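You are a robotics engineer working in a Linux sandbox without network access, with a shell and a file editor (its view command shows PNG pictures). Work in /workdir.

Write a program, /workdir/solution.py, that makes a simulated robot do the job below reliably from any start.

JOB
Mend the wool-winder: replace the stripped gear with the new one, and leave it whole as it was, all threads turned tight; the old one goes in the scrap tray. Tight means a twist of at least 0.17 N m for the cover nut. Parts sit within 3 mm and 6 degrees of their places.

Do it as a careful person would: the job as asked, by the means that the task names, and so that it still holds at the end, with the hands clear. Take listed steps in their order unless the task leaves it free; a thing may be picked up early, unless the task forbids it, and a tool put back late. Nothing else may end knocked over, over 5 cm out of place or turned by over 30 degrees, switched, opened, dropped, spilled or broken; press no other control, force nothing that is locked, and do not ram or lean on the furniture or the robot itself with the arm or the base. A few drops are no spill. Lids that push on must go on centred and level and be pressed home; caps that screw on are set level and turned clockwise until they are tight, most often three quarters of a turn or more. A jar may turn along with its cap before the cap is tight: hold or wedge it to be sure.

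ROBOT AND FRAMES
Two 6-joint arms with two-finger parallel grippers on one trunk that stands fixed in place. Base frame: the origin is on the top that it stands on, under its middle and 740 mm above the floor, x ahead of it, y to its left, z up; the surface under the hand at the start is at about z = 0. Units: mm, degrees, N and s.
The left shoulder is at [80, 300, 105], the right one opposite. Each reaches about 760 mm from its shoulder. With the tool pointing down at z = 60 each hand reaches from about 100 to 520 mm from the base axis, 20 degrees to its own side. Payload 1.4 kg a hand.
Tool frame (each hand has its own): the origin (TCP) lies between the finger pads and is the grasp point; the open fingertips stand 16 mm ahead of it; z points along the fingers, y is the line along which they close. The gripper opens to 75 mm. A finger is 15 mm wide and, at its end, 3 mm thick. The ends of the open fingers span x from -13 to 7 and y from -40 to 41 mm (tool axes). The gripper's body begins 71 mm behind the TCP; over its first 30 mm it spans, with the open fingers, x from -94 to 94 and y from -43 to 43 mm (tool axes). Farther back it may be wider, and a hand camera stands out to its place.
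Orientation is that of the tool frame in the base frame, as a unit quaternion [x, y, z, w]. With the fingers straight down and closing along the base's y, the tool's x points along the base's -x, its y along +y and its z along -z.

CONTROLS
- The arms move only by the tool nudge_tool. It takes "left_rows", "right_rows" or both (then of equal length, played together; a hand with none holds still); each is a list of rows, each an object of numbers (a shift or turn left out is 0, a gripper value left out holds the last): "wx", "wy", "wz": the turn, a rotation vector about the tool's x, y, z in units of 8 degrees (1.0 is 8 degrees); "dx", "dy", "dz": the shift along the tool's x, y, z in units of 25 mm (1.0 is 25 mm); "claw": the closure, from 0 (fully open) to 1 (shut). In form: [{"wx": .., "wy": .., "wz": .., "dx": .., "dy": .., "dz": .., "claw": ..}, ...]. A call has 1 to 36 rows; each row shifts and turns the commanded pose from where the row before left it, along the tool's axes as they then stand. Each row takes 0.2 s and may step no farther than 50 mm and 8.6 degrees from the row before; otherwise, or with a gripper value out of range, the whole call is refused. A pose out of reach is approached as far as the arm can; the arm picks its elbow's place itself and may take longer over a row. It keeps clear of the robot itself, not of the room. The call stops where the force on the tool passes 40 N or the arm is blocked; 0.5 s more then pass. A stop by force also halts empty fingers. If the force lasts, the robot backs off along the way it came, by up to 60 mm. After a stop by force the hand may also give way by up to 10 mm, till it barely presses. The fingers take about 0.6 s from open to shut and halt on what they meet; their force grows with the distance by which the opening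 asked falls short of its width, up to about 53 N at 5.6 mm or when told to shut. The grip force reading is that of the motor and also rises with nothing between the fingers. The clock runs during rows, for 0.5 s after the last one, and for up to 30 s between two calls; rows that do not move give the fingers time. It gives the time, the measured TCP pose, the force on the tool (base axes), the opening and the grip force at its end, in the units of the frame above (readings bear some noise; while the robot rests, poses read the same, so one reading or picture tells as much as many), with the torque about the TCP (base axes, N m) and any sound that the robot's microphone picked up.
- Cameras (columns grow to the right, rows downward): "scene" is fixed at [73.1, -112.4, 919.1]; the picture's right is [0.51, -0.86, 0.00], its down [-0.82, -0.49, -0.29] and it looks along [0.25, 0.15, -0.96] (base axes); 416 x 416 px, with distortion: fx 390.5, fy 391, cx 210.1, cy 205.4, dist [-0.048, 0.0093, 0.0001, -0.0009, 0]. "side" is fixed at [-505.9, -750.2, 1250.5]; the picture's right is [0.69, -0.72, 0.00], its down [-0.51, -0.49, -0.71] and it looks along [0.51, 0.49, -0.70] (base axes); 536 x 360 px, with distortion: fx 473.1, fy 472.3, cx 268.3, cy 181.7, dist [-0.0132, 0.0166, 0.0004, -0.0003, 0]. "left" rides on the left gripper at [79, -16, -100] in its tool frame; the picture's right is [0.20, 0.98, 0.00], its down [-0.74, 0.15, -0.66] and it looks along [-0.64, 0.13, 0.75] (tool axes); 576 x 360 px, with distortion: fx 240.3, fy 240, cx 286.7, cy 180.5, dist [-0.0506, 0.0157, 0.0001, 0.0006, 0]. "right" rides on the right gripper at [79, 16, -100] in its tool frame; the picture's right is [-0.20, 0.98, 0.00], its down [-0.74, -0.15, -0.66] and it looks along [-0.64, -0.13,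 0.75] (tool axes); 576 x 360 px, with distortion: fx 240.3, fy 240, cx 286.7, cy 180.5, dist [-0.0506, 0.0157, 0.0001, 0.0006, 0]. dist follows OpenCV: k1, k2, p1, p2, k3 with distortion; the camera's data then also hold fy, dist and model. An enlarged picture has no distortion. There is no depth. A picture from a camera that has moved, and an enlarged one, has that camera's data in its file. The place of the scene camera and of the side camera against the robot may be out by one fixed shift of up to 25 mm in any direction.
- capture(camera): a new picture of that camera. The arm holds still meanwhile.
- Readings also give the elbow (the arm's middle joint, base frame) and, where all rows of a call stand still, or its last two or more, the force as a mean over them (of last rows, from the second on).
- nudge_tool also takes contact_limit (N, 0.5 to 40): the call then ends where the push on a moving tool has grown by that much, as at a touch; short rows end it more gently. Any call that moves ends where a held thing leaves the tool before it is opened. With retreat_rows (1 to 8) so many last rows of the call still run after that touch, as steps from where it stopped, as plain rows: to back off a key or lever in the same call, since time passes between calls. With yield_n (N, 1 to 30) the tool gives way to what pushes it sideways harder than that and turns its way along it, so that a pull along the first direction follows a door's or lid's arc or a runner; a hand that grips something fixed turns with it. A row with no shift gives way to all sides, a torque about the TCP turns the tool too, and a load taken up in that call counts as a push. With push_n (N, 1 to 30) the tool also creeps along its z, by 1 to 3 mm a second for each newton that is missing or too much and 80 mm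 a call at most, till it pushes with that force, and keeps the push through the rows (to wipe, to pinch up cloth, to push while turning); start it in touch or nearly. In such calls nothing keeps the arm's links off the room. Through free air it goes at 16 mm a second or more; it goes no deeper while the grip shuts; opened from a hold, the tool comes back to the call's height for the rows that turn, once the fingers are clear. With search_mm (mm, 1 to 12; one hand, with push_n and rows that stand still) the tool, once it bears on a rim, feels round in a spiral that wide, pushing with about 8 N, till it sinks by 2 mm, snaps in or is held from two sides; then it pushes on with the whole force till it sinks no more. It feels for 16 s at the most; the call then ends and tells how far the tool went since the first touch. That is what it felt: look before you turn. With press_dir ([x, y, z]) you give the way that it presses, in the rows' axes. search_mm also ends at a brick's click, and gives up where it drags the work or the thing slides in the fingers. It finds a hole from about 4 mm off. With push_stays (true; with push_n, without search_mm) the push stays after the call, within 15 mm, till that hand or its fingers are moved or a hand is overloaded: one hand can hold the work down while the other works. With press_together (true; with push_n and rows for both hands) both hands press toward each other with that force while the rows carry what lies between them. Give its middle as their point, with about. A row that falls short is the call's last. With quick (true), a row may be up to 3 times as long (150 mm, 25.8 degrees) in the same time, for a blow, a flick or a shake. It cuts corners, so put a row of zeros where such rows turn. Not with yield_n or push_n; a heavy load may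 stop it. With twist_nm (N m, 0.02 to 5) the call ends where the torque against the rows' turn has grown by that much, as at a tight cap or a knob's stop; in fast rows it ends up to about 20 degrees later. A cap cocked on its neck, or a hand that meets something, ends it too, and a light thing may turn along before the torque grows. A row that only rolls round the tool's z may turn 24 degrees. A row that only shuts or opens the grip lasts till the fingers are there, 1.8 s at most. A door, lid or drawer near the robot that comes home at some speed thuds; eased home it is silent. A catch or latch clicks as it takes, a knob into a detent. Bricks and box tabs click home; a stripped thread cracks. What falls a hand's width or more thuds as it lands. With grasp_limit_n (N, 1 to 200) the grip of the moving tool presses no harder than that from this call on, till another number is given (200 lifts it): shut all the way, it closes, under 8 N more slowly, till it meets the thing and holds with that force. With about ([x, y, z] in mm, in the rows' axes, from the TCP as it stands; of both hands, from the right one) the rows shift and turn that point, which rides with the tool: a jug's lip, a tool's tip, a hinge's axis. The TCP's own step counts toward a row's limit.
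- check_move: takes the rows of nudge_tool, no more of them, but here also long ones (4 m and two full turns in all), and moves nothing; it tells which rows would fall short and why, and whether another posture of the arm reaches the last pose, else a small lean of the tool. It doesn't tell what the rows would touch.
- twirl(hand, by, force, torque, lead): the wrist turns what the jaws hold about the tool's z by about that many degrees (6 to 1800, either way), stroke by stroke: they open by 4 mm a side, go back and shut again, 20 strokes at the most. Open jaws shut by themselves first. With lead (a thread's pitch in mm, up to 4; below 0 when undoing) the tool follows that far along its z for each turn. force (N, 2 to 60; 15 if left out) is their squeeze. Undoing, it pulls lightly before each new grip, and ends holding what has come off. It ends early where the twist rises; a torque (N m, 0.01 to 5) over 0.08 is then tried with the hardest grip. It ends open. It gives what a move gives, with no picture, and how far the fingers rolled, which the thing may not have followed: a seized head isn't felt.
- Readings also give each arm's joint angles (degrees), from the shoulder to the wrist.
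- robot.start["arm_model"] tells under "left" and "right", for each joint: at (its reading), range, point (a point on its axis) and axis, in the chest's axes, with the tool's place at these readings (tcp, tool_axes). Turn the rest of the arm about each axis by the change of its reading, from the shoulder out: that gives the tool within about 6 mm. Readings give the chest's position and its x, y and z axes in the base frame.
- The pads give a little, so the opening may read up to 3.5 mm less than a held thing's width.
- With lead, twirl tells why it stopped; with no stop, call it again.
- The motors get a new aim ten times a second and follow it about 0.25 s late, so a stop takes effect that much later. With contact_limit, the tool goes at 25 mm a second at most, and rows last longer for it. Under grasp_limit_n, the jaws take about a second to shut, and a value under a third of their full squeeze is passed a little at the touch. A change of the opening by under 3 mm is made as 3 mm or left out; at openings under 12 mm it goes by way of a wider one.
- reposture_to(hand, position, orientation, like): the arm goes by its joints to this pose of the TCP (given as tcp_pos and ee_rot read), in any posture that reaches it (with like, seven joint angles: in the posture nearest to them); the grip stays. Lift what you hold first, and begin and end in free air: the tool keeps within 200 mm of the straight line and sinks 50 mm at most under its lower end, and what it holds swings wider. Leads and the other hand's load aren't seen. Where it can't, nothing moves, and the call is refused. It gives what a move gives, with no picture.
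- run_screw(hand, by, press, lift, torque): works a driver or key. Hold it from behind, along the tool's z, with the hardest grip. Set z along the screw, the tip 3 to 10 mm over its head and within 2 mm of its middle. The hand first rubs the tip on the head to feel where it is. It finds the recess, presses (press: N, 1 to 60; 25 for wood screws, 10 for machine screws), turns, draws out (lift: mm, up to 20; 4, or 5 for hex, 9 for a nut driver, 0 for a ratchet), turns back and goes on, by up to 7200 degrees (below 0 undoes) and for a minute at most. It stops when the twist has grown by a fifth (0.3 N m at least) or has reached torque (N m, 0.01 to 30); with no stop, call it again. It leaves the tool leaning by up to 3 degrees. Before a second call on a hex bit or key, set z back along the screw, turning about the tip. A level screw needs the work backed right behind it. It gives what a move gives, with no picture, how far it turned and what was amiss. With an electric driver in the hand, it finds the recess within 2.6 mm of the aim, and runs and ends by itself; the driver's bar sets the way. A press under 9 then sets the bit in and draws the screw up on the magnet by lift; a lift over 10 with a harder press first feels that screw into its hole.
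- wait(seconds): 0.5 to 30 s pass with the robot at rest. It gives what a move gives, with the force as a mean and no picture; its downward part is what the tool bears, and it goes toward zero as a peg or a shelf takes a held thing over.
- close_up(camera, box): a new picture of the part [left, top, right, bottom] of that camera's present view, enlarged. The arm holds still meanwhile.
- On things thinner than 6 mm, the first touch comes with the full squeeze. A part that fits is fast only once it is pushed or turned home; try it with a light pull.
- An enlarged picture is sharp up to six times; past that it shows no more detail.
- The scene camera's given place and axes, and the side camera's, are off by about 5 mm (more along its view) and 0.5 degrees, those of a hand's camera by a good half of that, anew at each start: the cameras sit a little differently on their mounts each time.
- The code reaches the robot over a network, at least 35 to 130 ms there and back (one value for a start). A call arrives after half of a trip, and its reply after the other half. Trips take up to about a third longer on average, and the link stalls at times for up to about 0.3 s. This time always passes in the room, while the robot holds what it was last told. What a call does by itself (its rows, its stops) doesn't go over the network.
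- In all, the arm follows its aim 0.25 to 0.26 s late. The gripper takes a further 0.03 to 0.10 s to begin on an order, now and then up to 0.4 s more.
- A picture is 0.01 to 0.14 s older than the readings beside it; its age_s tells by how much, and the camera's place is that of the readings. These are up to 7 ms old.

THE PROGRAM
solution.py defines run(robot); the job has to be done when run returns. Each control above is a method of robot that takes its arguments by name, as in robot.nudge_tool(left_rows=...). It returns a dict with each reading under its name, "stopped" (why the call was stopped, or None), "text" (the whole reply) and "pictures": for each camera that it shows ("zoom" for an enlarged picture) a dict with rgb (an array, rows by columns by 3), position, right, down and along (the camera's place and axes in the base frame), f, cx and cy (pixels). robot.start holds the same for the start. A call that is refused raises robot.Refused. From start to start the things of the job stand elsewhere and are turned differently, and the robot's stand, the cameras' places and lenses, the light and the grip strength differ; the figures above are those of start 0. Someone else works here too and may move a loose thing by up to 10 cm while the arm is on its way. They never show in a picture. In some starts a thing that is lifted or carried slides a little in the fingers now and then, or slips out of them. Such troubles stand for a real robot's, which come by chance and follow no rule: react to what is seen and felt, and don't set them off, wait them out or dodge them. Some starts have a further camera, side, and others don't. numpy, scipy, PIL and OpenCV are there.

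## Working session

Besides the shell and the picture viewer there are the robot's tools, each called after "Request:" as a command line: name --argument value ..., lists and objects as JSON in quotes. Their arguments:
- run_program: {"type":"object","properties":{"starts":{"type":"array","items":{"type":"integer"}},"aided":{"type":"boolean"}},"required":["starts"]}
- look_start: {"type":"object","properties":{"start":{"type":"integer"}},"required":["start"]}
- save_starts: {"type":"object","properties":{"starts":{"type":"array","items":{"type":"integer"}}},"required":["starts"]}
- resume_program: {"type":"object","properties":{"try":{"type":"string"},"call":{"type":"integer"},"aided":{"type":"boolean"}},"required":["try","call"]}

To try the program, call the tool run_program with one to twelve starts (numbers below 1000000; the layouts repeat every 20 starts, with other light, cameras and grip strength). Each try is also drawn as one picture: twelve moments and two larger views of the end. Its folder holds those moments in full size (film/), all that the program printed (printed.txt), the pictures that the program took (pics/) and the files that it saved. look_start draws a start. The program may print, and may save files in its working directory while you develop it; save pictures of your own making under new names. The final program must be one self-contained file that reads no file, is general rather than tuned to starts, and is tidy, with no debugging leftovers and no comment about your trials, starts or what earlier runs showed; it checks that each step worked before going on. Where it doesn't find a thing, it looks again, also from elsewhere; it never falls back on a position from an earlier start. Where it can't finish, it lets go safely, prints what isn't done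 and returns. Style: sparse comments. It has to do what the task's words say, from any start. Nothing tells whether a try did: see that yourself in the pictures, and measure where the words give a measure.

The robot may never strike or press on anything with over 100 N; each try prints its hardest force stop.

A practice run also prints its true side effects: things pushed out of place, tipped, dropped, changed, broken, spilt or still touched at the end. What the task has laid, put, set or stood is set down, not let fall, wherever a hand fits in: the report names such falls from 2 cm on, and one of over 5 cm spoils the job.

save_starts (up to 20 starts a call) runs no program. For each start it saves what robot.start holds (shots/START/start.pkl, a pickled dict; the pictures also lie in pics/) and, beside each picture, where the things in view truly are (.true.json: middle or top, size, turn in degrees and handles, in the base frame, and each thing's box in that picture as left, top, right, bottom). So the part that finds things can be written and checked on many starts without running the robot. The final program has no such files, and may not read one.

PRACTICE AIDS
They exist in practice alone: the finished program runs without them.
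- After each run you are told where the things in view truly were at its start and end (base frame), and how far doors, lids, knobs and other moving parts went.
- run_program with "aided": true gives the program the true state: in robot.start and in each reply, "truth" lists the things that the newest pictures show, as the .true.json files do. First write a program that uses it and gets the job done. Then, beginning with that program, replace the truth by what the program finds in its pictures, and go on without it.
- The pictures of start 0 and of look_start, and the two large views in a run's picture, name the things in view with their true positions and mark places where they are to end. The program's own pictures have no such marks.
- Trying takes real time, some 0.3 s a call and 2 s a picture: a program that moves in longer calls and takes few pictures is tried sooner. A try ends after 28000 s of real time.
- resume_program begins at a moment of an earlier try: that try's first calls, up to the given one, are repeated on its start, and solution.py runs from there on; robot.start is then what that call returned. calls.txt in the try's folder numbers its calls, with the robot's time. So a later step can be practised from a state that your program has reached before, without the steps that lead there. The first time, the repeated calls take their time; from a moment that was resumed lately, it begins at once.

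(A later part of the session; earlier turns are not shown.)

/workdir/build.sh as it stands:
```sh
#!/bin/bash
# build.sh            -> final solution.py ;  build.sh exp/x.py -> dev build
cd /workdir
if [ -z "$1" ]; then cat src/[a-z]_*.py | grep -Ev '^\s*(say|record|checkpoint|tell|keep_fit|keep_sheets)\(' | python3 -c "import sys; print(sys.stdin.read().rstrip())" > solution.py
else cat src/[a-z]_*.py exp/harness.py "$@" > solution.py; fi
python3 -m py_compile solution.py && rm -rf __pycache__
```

```bash
cd /workdir && cat /tmp/scenes.py && sed -i '1a class Blind(Job): pass' /tmp/sv6.py && time python3 /tmp/sv6.py
```

```text
exec(open('/workdir/exp/dbg.py').read())
import re
def pic(path):
    d = json.load(open(path[:-4] + '.json')); d['rgb'] = np.array(Image.open(path).convert('RGB')); return View(d)
def truth(start):
    out = {}
    for f in glob.glob('/workdir/shots/%d/pics/*.true.json' % (start % 20)):
        for t in json.load(open(f))['things']:
            if 'centre' in t and t['centre'][2] > 0: out[t['name']] = t
    return out
def run_scenes():
    seen = {}
    for d in sorted(glob.glob('/workdir/runs/*_start*')):
        m = re.search(r'(\d+)_start(\d+)$', d)
        f = d + '/pics/006_scene.png'
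        if m and os_.path.exists(f): seen[int(m[2])] = f
    return seen
def true_pose(t, z): return flat(*t['centre'][:2], z, t['yaw'])
def all_scenes():
    S = run_scenes()
    for d in glob.glob('/workdir/shots/*'):
        S.setdefault(int(d.split('/')[-1]), d + '/pics/000_scene.png')
    return S
1014  winder base  scene 0.75/4  l100 0.37/6
1014  scrap tray  scene 0.99/7  l100 0.27/500
1014  new gear  scene 0.79/4  l100 0.33/266
1007  winder base  scene 0.93/2  l100 0.35/4  l280 0.12/8  r-100 0.22/8
1007  scrap tray  scene 0.76/5  l100 0.25/670  l280 0.25/576  r-100 0.57/17
1007  new gear  scene 0.46/8  l100 0.35/319  l280 0.34/450  r-100 0.45/6
1063  winder base  scene 0.84/5  l100 0.56/8
1063  scrap tray  scene 1.00/1  l100 0.29/23
1063  new gear  scene 1.00/4  l100 0.29/293
1029  winder base  scene 0.93/3  l100 0.58/5  l280 0.69/5  r-100 0.11/8
1029  scrap tray  scene 0.97/1  l100 0.28/276  l280 0.28/421  r-100 0.39/6
1029  new gear  scene 1.00/3  l100 0.33/217  l280 0.35/334  r-100 1.00/6
1046  winder base  scene 0.27/8
1046  scrap tray  scene 0.49/4
1046  new gear  scene 0.99/9
1044  winder base  scene 0.89/14  r-400 0.05/265
1044  scrap tray  scene 0.97/7  r-400 0.25/322
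1044  new gear  scene 0.53/12  r-400 0.67/17
1027  winder base  scene 0.90/4
1027  scrap tray  scene 0.79/7
1027  new gear  scene 0.40/9
real	0m13.648s
user	0m13.608s
sys	0m0.216s
```

```bash
cd /workdir && cat /tmp/dry.sh; ./build.sh && python3 /tmp/lint.py solution.py; awk 'length>120' solution.py; wc -l solution.py; sed -n 1,520p solution.py
```

```text
cd /workdir; export OMP_NUM_THREADS=1; python3 exp/mock.py $1 > /tmp/m1.txt 2>&1 & python3 exp/mock.py $2 > /tmp/m2.txt 2>&1; wait; cat /tmp/m1.txt /tmp/m2.txt | cut -c1-200
unused var edges step
unused var best score
unused attr set()
undefined set()
2134 solution.py
from functools import lru_cache
from itertools import product

import cv2
import numpy as np
from scipy.spatial import ConvexHull
from scipy.spatial.transform import Rotation

inv = np.linalg.inv
norm = np.linalg.norm


# ---------------------------------------------------------------- frames

def frame(p=(0, 0, 0), R=None):
    T = np.eye(4)
    T[:3, 3] = p
    if R is not None:
        T[:3, :3] = R
    return T


def turn(degrees):
    return Rotation.from_rotvec(np.array(degrees, float), degrees=True).as_matrix()


def turn_of(R):
    return Rotation.from_matrix(R[:3, :3]).as_rotvec(degrees=True)


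def flat(x, y, z=0.0, yaw=0.0):
    return frame((x, y, z), turn((0, 0, yaw)))


def raised(T, dz):
    return frame((0, 0, dz)) @ T


def backed(T, mm):
    return T @ frame((0, 0, -mm))


def yaw_of(T):
    return float(np.degrees(np.arctan2(T[1, 0] - T[0, 1], T[0, 0] + T[1, 1])))


def tilt_of(T):
    return float(np.degrees(np.arccos(np.clip(T[2, 2], -1, 1))))


def twist(v):
    return frame(v[:3], turn(v[3:]))


def untwist(T):
    return np.r_[T[:3, 3], turn_of(T)]


def put(T, points):
    return np.asarray(points, float) @ T[:3, :3].T + T[:3, 3]


def wrap(angle, period=360.0):
    return (angle + period / 2) % period - period / 2


def unit(v):
    return v / np.maximum(norm(v, axis=-1, keepdims=True), 1e-9)


def ramp(value, low, high):
    return np.clip((value - low) / (high - low), 0, 1)


# ---------------------------------------------------------------- solids
# edges() gives rows of: point, tangent, outward normal, 1 on the outline (0.5 if vague), edge number.

def planes_of(points):
    return np.unique(np.round(ConvexHull(points).equations, 4), axis=0)


def skin_of(solids, spacing=5.0):
    """Points spread over the solids' surfaces."""
    found = []
    for chunk in [chunk for solid in solids for chunk in solid.chunks]:
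        for a, b, c in chunk[ConvexHull(chunk).simplices]:
            n = int(max(norm(b - a), norm(c - a), norm(c - b)) / spacing) + 1
            u, v = np.nonzero(np.add.outer(range(n + 1), range(n + 1)) <= n)
            found.append(a + np.outer(u / n, b - a) + np.outer(v / n, c - a))
    points = np.vstack(found)
    points = points[np.argsort(-points[:, 2], kind='stable')]
    return points[np.unique(np.round(points / spacing * 1.3), axis=0, return_index=True)[1]]


def gap_to(hulls, points):
    """The least distance of the points from convex solids, each given by its planes."""
    return min((points @ planes[:, :3].T + planes[:, 3]).max(1).min(initial=99.0) for planes in hulls)


def edge_rows(P, tangent, out, outline, number):
    n = len(P)
    return np.c_[P, np.broadcast_to(tangent, (n, 3)), np.broadcast_to(out, (n, 3)),
                 np.broadcast_to(outline, n), np.full(n, number)]


class Hull:
    """A convex solid. Its outline counts, save along its lowest face, where it is cut from a larger one."""

    def __init__(self, points, look=None):
        self.points, self.look = np.array(points, float), look
        self.chunks, self.pieces = [self.points], [planes_of(self.points)]

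    def edges(self, eye, step):
        hull, rows = ConvexHull(self.points), [np.zeros((0, 11))]
        facing = hull.equations[:, :3] @ eye + hull.equations[:, 3] > 0
        for face in np.flatnonzero(facing):
            for k, other in enumerate(hull.neighbors[face]):
                i, j = np.sort(np.delete(hull.simplices[face], k))
                a, b = self.points[i], self.points[j]
                cut = max(a[2], b[2]) == self.points[:, 2].min()
                count = 0 if facing[other] or cut else int(np.ceil(norm(b - a) / step))
                share = (np.arange(count)[:, None] + 0.5) / max(count, 1)
                rows.append(edge_rows(a + share * (b - a), unit(b - a),
                                      unit(hull.equations[face, :3] + hull.equations[other, :3]), 1, 50 * i + j))
        return np.vstack(rows)


class Block(Hull):
    """A box. The sides of a shiny one mirror what is near, so only the edges of its top count."""

    def __init__(self, low, high, look, rounding=0.0, shiny=False):
        self.low, self.high = np.array(low, float), np.array(high, float)
        self.rounding, self.shiny = rounding, shiny
        super().__init__([(x, y, z) for x in (low[0], high[0]) for y in (low[1], high[1])
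                          for z in (low[2], high[2])], look)

    def edges(self, eye, step):
        middle, half = (self.low + self.high) / 2, (self.high - self.low) / 2 - self.rounding
        axes, rows = np.eye(3), [np.zeros((0, 11))]
        for number, (a, i, j) in enumerate((a, i, j) for a in range(3) for i in (-1, 1) for j in (-1, 1)):
            n1, n2 = i * axes[(a + 1) % 3], j * axes[(a + 2) % 3]
            start = middle + (n1 + n2) * half
            facing = int(n1 @ (eye - start) > self.rounding) + int(n2 @ (eye - start) > self.rounding)
            count = int(2 * (half[a] - 0.5) / step)
            if facing and count and (not self.shiny or (n1 + n2)[2] > 0):
                out = unit(n1 + n2)
                if facing == 1:
                    across = unit(np.cross(axes[a], eye - start))
                    out = across * np.sign(across @ out)
                along = ((np.arange(count) + 0.5) * 2 / count - 1) * (half[a] - 0.5)
                P = start + self.rounding * out + along[:, None] * axes[a]
                rows.append(edge_rows(P, axes[a], (n1 + n2) * (1, 1, 0) if self.shiny and facing == 2 else out,
                                      1 if facing == 1 else 0.5 * self.shiny, number))
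        return np.vstack(rows)


class Lathe:
    """A turned solid; its profile of (radius, height) runs from the foot up. An inner one has no outline."""

    def __init__(self, profile, look, at=(0, 0), creases=True, inner=False):
        self.look, self.at, self.creases, self.outer = look, np.array([at[0], at[1], 0.0]), creases, not inner
        self.profile = np.array([(0, profile[0][1])] + list(profile) + [(0, profile[-1][1])], float)
        a = np.arange(20) * np.pi / 10
        rings = [np.c_[r * np.cos(a), r * np.sin(a), np.full(20, z)] + self.at for r, z in profile]
        self.points = np.vstack(rings)
        self.chunks = [np.vstack(pair) for pair in zip(rings, rings[1:]) if pair[1][0, 2] > pair[0][0, 2]]
        self.pieces = [planes_of(chunk) for chunk in self.chunks]

    def edges(self, eye, step):
        eye = eye - self.at
        run = unit(np.diff(self.profile, axis=0))
        normals = np.c_[run[:, 1], -run[:, 0]]
        rows, up = [np.zeros((0, 11))], np.array([0, 0, 1.0])
        for i in range(1, len(self.profile) - 1):
            r, z = self.profile[i]
            a = np.linspace(0, 2 * np.pi, max(12, int(2 * np.pi * r / step)), endpoint=False)
            radial = np.c_[np.cos(a), np.sin(a), 0 * a]
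            P = r * radial + z * up
            n1, n2 = (n[0] * radial + n[1] * up for n in normals[i - 1:i + 1])
            sight = unit(eye - P)
            f1, f2 = (n1 * sight).sum(1), (n2 * sight).sum(1)
            convex = run[i - 1, 0] * run[i, 1] - run[i - 1, 1] * run[i, 0] > 0
            outline = ((f1 > 0) != (f2 > 0)) & convex
            keep = outline | ((np.minimum(f1, f2) > 0.15) & (run[i - 1] @ run[i] < 0.85) & self.creases)
            rows.append(edge_rows(P[keep] + self.at, np.cross(up, radial[keep]), unit(n1 + n2)[keep],
                                  outline[keep] & self.outer, i))
            (r2, z2), (nr, nz) = self.profile[i + 1], normals[i]
            count = int((z2 - z) / step)
            cosine = (r - nz * (eye[2] - z) / nr) / max(norm(eye[:2]), 1e-6) if count > 0 else 2
            if abs(cosine) < 1:
                share = (np.arange(count)[:, None] + 0.5) / count
                for side in (-1, 1):
                    a = np.arctan2(eye[1], eye[0]) + side * np.arccos(cosine)
                    radial = np.array([np.cos(a), np.sin(a), 0])
                    low, high = r * radial + z * up, r2 * radial + z2 * up
                    rows.append(edge_rows(low + share * (high - low) + self.at, unit(high - low),
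                                          nr * radial + nz * up, self.outer, 100 + i))
        return np.vstack(rows)


class Teeth(Lathe):
    """A toothed disc with one tooth toward +x."""

    def __init__(self, count, root, tip, height, look):
        super().__init__([(tip, 0), (tip, height)], look)
        a = (np.arange(count)[:, None] + (-0.3, -0.12, 0.12, 0.3)).ravel() * 2 * np.pi / count
        self.corners = np.c_[np.cos(a), np.sin(a), 0 * a] * np.tile((root, tip, tip, root), count)[:, None]

    def edges(self, eye, step):
        following, up = np.roll(self.corners, -1, 0), np.array([0, 0, 1.0])
        P, along = (self.corners + following) / 2, unit(following - self.corners)
        out = np.cross(along, up)
        facing, near = (out * (eye - P)).sum(1) > 0, unit(P) @ unit(eye * (1, 1, 0))
        flank = facing & (near > 0.7)
        back, front = self.profile[[0, -1] if eye[2] > 0 else [-1, 0], 1]
        return np.vstack([edge_rows(P + front * up, along, out, ~facing & (near < 0), 0),
                          edge_rows(P[flank] + back * up, along[flank], out[flank], 1, 1)])


def prism(sides, profile, look):
    a = np.arange(sides) * 2 * np.pi / sides
    return Hull(np.vstack([np.c_[r * np.cos(a), r * np.sin(a), np.full(sides, z)] for r, z in profile]), look)


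def hidden(solid, eye, points, margin):
    """Which points lie behind the solid, grown by the margin, as seen from the eye."""
    result = np.zeros(len(points), bool)
    for planes in solid.pieces:
        at_eye = planes[:, :3] @ eye + planes[:, 3] - margin
        slope = (points - eye) @ planes[:, :3].T
        t = -at_eye / np.where(np.abs(slope) < 1e-9, 1e-9, slope)
        enter = np.where(slope < -1e-9, t, 0).max(1)
        leave = np.where(slope >= -1e-9, t, 1).min(1)
        result |= np.maximum(enter, 0) < np.minimum(leave, 1)
    return result


# ---------------------------------------------------------------- the things
# The winder's frame has x along the base toward the yarn guide and z up from the table.
# A part's own frame has its origin under its axis, at its foot.

BOARD_TOP, COVER_FOOT, NUT_FOOT, HUB_TOP, STUD_TOP, PIN_TOP = 6.0, 39.4, 44.4, 56.4, 54.5, 37.5
STUD_X, DRIVE_X, IDLER_X, SPINDLE_X, HANDLE_X = (-106.1, 76.0), -52.1, -7.15, 22.85, 1.0
PITCH, THREAD, TIGHT = 1.1, 6.6, 0.17

BASE = [Block((-129.8, -42.4, 6), (129.8, 42.4, 19.65), 'blue', shiny=True),
        Lathe([(1.8, 20), (1.8, 82)], None, (122, 30.5)),
        Hull([(x, 30 + 8.2 * np.cos(a), 89 + 8.2 * np.sin(a)) for x in (120, 124) for a in np.arange(12) * np.pi / 6]),
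        Lathe([(28.3, 20), (28.3, 30)], None, (DRIVE_X, 0)), Lathe([(13.2, 20), (13.2, 30)], None, (SPINDLE_X, 0)),
        Lathe([(3, 20), (3, PIN_TOP - 1), (2, PIN_TOP)], 'metal', (IDLER_X, 0), False)]
BASE += [Lathe(profile, look, (x, 0), False) for x in (DRIVE_X, SPINDLE_X) for profile, look in (
    ([(9, 30), (9, 37.5)], None), ([(6.95, 38), (6.95, HUB_TOP - 1), (6, HUB_TOP)], 'dark'))]
BASE += [Lathe(profile, look, (x, 0), False) for x in STUD_X for profile, look in (
    ([(8, 20), (8, 38)], None), ([(8, 39.5), (8, 39.6)], 'metal'),
    ([(2.85, 39.6), (2.85, STUD_TOP - 1), (2, STUD_TOP)], 'metal'))]
COVER = [Block((-106.95, -19.9, 0), (106.95, 19.9, 5), 'metal', shiny=True),
         Block((-3.7, -15.8, 5), (5.7, 15.8, 19), 'black', 1.0)]
NUT = [prism(10, [(10.3, 0), (12.5, 2.6), (12.5, 15), (10.4, 18)], 'black')]
WHEEL = [Lathe([(26, 0), (27, 1), (27, 12), (25, 14)], 'red'),
         Lathe([(5.2, 14), (5.2, 36), (4, 37.6)], 'wood', (-18, 0), False)]
CONE = [Lathe([(25, 0), (25, 4.2), (17.1, 4.2), (13.75, 71.5), (11, 76)], 'cream')]
OLD_GEAR, NEW_GEAR = ([Teeth(24, 16.1, 19.2, 10, look),
                       Lathe([(8, 10), (8, 17.2), (7.2, 18), (3.3, 18), (3.3, 17)], look, inner=True)]
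                      for look in ('yellow', 'white'))
TRAY = [Block((-50, -42.5, 0), (50, 42.5, 4), 'orange')]
TRAY += [Block((x, -42.5, 4), (x + 3, 42.5, 22), 'orange') for x in (-50, 47)]
TRAY += [Block((-50, y, 4), (50, y + 3, 22), 'orange') for y in (-42.5, 39.5)]
LEAFLET = np.array([(x, 155 + 0.33 * z, z) for x in range(-420, 421, 20) for z in range(0, 270, 15)], float)


def finger_slices(width, cuts):
    """cuts: along the tool's z, the span in x and the thickness."""
    return [Hull([(x, side * (width / 2 + y), z) for z, x0, x1, thick in pair for x in (x0, x1) for y in (0, thick)])
            for side in (-1, 1) for pair in zip(cuts, cuts[1:])]


@lru_cache(None)
def finger_solids(width):
    return finger_slices(width, [(16, -9, 6, 3), (-25, -32, 9, 12), (-55, -60, 11, 28), (-75, -90, 12, 28)]) + [
        Block((-90, -70, -80), (14, 70, -70), None)]


@lru_cache(None)
def hand_solids(width):
    cuts = [(16, -6, 7, 3), (-20, -34, 9, 11), (-40, -55, 10, 20), (-53, -92, 11, 28), (-72, -92, 12, 28)]
    return finger_slices(width, cuts) + [Block((-95, -48, -95), (12, 48, -71), None),
                                         Block((-100, -38, -215), (-8, 38, -95), None),
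                                         Block((-8, -34, -135), (100, 34, -82), None)]


@lru_cache(None)
def hand_skin(width):
    return skin_of(hand_solids(width), 12)


def fingertips(width):
    cuts = [(16, -3.9, 5.9, 0.2, 2.25), (14.5, -4.5, 6.5, -0.3, 2.75), (0, -18.7, 6.5, 0, 5.3)]
    return [(Hull([(x, side * (width / 2 + y), z) for z, x0, x1, y0, y1 in cuts for x in (x0, x1) for y in (y0, y1)],
                  'dark'), np.eye(4)) for side in (-1, 1)]


# ---------------------------------------------------------------- pictures

class View:
    def __init__(self, picture):
        self.rgb = np.asarray(picture['rgb'])
        self.f, self.cx, self.cy = picture['f'], picture['cx'], picture['cy']
        self.fy = picture.get('fy', self.f)
        self.dist = np.array(picture.get('dist', np.zeros(5)), float)
        axes = np.c_[picture['right'], picture['down'], picture['along']]
        self.T = frame(picture['position'], Rotation.from_matrix(axes).as_matrix())
        self.size = np.array(self.rgb.shape[1::-1])
        self.smooth = cv2.GaussianBlur(self.rgb.astype(np.float32), (0, 0), 0.7)

    def project(self, P):
        z = np.maximum(P[..., 2], 1.0)
        x, y = P[..., 0] / z, P[..., 1] / z
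        k1, k2, p1, p2, k3 = self.dist
        r = np.minimum(x * x + y * y, 4.0)
        g = 1 + r * (k1 + r * (k2 + r * k3))
        return np.stack([self.cx + self.f * (x * g + 2 * p1 * x * y + p2 * (r + 2 * x * x)),
                         self.cy + self.fy * (y * g + p1 * (r + 2 * y * y) + 2 * p2 * x * y)], -1)

    def rays(self, uv):
        K = np.array([[self.f, 0, self.cx], [0, self.fy, self.cy], [0, 0, 1]])
        xy = cv2.undistortPoints(np.array(uv, float).reshape(-1, 1, 2), K, self.dist)[:, 0]
        return np.c_[xy, np.ones(len(xy))]

    def inside(self, uv, margin=0):
        return ((uv >= margin) & (uv <= self.size - 1 - margin)).all(-1)

    def sample(self, uv):
        uv = uv.astype(np.float32)
        return cv2.remap(self.smooth, uv[..., 0], uv[..., 1], cv2.INTER_LINEAR, borderMode=cv2.BORDER_REPLICATE)


def likeness(look, rgb):
    """How far a colour is that of a material, from 0 to 1."""
    r, g, b = (rgb[..., i] + 8.0 for i in range(3))
    if look == 'blue':
        return ramp(b / g, 1.0, 1.2) * ramp(b / r, 1.15, 1.45)
    if look == 'pale blue':
        return ramp(b / g, 0.9, 1.0) * ramp(b / r, 0.85, 1.05)
    if look == 'pale red':
        return ramp(r / g, 1.15, 1.45) * ramp((r - g) / (np.abs(g - b) + 1), 1.6, 3)
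    if look == 'green':
        return ramp(g / r, 1.05, 1.2) * ramp(g / b, 1.03, 1.15)
    if look == 'red':
        return ramp(r / g, 1.5, 2.2) * ramp((r + 2 * b) / g, 3.1, 3.6)
    if look == 'orange':
        return ramp(r / g, 1.3, 1.55) * ramp(g / b, 1.15, 1.4) * ramp(r, 80, 120)
    if look == 'yellow':
        return ramp(g / b, 1.5, 2.0) * ramp(r / g, 1.0, 1.15) * ramp(r / g, 1.9, 1.6)
    if look == 'cream':
        return ramp(r / b, 1.03, 1.15) * ramp(r / g, 0.85, 0.97) * ramp(r / g, 1.4, 1.25) * ramp(g, 50, 90)
    if look == 'wood':
        return ramp(r / b, 1.25, 1.5) * ramp(r / g, 1.05, 1.15) * ramp(r / g, 1.9, 1.6)
    if look == 'white':
        return ramp(r / g, 0.8, 0.93) * ramp(r / b, 1.6, 1.35) * ramp(r / b, 0.75, 0.9) * ramp(g, 70, 120)
    brightest = np.maximum(np.maximum(r, g), b)
    if look == 'metal':
        return ramp(brightest / np.minimum(np.minimum(r, g), b), 1.6, 1.25)
    high, low = {'dark': (190, 140), 'black': (120, 60)}[look]
    return ramp(brightest, high, low) * (1 - likeness('green', rgb) * ramp(g, 40, 70))


def visible_edges(view, T, solids, screens, spacing=5.0):
    """Edge points that the view shows. solids: (solid, pose in the body); screens: (solid, pose in the camera)."""
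    pixel = norm(put(T, np.mean([put(S, s.points).mean(0) for s, S in solids], 0))) / view.f
    everything = [(s, T @ S) for s, S in solids] + list(screens)
    found = [np.zeros((0, 12))]
    for k, (solid, S) in enumerate(solids):
        if solid.look is None:
            continue
        rows = solid.edges(inv(T @ S)[:3, 3], spacing * pixel)
        P = put(T @ S, rows[:, :3])
        keep = view.inside(view.project(P), 4) & (P[:, 2] > 20)
        rows, P = rows[keep], P[keep]
        for j, (other, O) in enumerate(everything):
            back = inv(O)
            if j == k and len(solid.pieces) == 1:
                continue
            if j < len(solids):
                margin, near = (-0.15, 0.0) if j == k else (0.2 + pixel, 2.0 + 3 * pixel)
            else:
                margin, near = 1.0 + 2 * pixel, 0.0
            keep = ~hidden(other, back[:3, 3], put(back, P - near * unit(P)), margin)
            rows, P = rows[keep], P[keep]
        found.append(np.c_[put(S, rows[:, :3]), rows[:, 3:6] @ S[:3, :3].T, rows[:, 6:9] @ S[:3, :3].T,
                           rows[:, 9:], np.full(len(rows), k)])
    return np.vstack(found)


class Probe:
    """The edges that a picture shows near those of a model: up to three candidates for each model point."""

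    def __init__(self, view, T, rows, looks, reach):
        self.view, self.rows = view, rows
        P = put(T, rows[:, :3])
        self.uv = view.project(P)
        along = unit(view.project(P + 0.1 * rows[:, 3:6] @ T[:3, :3].T) - self.uv)
        self.normal = np.c_[along[:, 1], -along[:, 0]]
        outward = view.project(P + 0.1 * rows[:, 6:9] @ T[:3, :3].T) - self.uv
        self.normal *= np.where((self.normal * outward).sum(1) < 0, -1, 1)[:, None]
        self.pixel = P[:, 2] / view.f
        half = int(np.clip(reach / np.median(self.pixel), 3, 60)) + 3
        steps = np.arange(-2 * half, 2 * half + 1) / 2
        line = self.uv[:, None] + steps[:, None] * self.normal[:, None]
        colour = sum(view.sample(line + shift * along[:, None]) for shift in (-1.5, 0, 1.5)) / 3
        slope = norm(colour[:, 2:] - colour[:, :-2], axis=2)[:, 3:-3]
        inner, outer = colour[:, :-8], colour[:, 8:]
        contrast = slope / (0.25 * (inner + outer).mean(2) + 25)
        fitting = np.zeros_like(slope)
        for look in set(looks):
            mine = looks == look
            a, b = likeness(look, inner[mine]), likeness(look, outer[mine])
            fitting[mine] = np.where(rows[mine, 9:10] > 0, a * (1 - 0.8 * b), 0.3 * a * b)
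        score = ramp(contrast, 0.03, 0.2) * (0.05 + fitting) * view.inside(line[:, 4:-4], 2)
        before, here, after = slope[:, :-2], slope[:, 1:-1], slope[:, 2:]
        score = np.where((here > before) & (here >= after), score[:, 1:-1], 0)
        offset = steps[5:-5] + 0.25 * np.clip((before - after) / np.minimum(before - 2 * here + after, -1e-6), -1, 1)
        best = np.argsort(-score, axis=1)[:, :3]
        self.score, self.offset = np.take_along_axis(score, best, 1), np.take_along_axis(offset, best, 1)

    def shift(self, T):
        return ((self.view.project(put(T, self.rows[:, :3])) - self.uv) * self.normal).sum(1)

    def weigh(self, T, spread):
        """Each point's distance from its likeliest edges, the trust in them and its spread, all in pixels."""
        sigma = np.maximum(np.hypot(spread, 0.5 * (self.rows[:, 9] == 0.5)) / self.pixel, 0.6)
        gaps = self.offset - self.shift(T)[:, None]
        weights = self.score * np.exp(-0.5 * (gaps / sigma[:, None]) ** 2)
        total = weights.sum(1)
        return (weights * gaps).sum(1) / (total + 1e-9), total / (total + 0.1), sigma


class Fit:
    """The pose, in the camera's frame, at which a body's edges meet those in the views.

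    The guess is trusted by sigma (mm, degrees), in the body's axes and about the given centre.
    """

    def __init__(self, views, solids, guess, sigma, screens=(), centre=(0, 0, 0), reaches=(8, 3, 1.2)):
        looks = np.array([str(s.look) for s, _ in solids])
        pivot, prior = frame(centre), np.diag(1 / np.array(sigma, float) ** 2)
        self.x, self.T, self.info, self.probes = np.zeros(6), guess, prior, []

        def pose(x):
            return guess @ pivot @ twist(x) @ inv(pivot)

        for reach in reaches:
            self.probes = []
            for view in views:
                rows = visible_edges(view, self.T, solids, screens)
                if len(rows) > 3:
                    self.probes.append(Probe(view, self.T, rows, looks[rows[:, 11].astype(int)], reach))
            for spread in reach * np.geomspace(0.6, 0.17, 7):
                self.info, pull = prior.copy(), -prior @ self.x
                nudged = [pose(self.x + 0.01 * e) for e in np.eye(6)]
                for probe in self.probes:
                    gap, trust, sigma_px = probe.weigh(self.T, spread)
                    J = (np.array([probe.shift(T) for T in nudged]).T - probe.shift(self.T)[:, None]) / 0.01
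                    weighted = J.T * (0.3 * trust / sigma_px ** 2)
                    self.info += weighted @ J
                    pull += weighted @ gap
                self.x += np.linalg.solve(self.info, pull)
                self.T = pose(self.x)
        self.trust = np.concatenate([[]] + [p.weigh(self.T, 0.3)[1] for p in self.probes])
        rows = np.vstack([np.zeros((0, 12))] + [p.rows for p in self.probes])
        self.outline, self.solid = rows[:, 9] > 0, rows[:, 11]
        self.count = int(self.outline.sum())
        self.match = min(self.match_of(self.outline), self.match_of(np.abs(rows[:, 3]) < 0.99))

    def match_of(self, chosen):
        chosen = chosen & self.outline
        return float(self.trust[chosen].sum() / (chosen.sum() + 3))


def outline(half_x, half_y, z, count=40):
    a = np.linspace(0, 2 * np.pi, count, endpoint=False)
    round_ = np.c_[np.cos(a), np.sin(a)]
    return np.c_[round_ / np.abs(round_).max(1)[:, None] * (half_x, half_y), np.full(count, z)]


def ring(radius, z, count=12):
    a = np.linspace(0, 2 * np.pi, count, endpoint=False)
    return np.c_[radius * np.cos(a), radius * np.sin(a), np.full(count, z)]


def colour_map(view, look, screens):
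    """Where the view shows a material; what may be a known thing instead is left in doubt."""
    found = likeness(look, view.smooth)
    for solid, T in screens:
        P = put(T, solid.points)
        if solid.look in (None, look) and P[:, 2].min() > 5:
            cv2.fillConvexPoly(found, cv2.convexHull(np.int32(np.clip(view.project(P), -9999, 9999))), 0.3)
    return found


def search(view, camera, marks, z, middle, span, yaws, step, screens=()):
    """The level pose at which the colours best match the marks, (look, wanted or not, points), and how well."""
    back, maps = inv(camera), {look: colour_map(view, look, screens) for look, _, _ in marks}

    def best(middle, span, yaws, step):
        x, y = (np.arange(-(s // step), s // step + 1) * step + m for m, s in zip(middle, span))
        spots = np.c_[np.repeat(x, len(y)), np.tile(y, len(x)), np.full(len(x) * len(y), z)]
        scores = np.ones((len(yaws), len(spots)))
        for score, yaw in zip(scores, yaws):
            for look, wanted, points in marks:
                uv = view.project(put(back, spots)[:, None] + points @ (back[:3, :3] @ turn((0, 0, yaw))).T)
                u, v = np.moveaxis(np.clip(np.round(uv), 0, view.size - 1).astype(int), 2, 0)
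                score *= np.where(view.inside(uv), np.abs(maps[look][v, u] - (not wanted)), 0.4).mean(1)
        i, j = np.unravel_index(scores.argmax(), scores.shape)
        near = (scores >= 0.97 * scores[i, j]) & (norm(spots - spots[j], axis=1) < 3 * step)
        near &= np.abs(np.array(yaws) - yaws[i])[:, None] < 20
        return spots[np.nonzero(near)[1]].mean(0), np.array(yaws)[np.nonzero(near)[0]].mean(), scores[i, j]

    spot, yaw, _ = best(middle, span, yaws, step)
    fine = yaw + np.linspace(-1, 1, 9) * (yaws[1] - yaws[0]) if len(yaws) > 1 else yaws
    spot, yaw, score = best(spot[:2], (1.5 * step, 1.5 * step), fine, step / 3)
```

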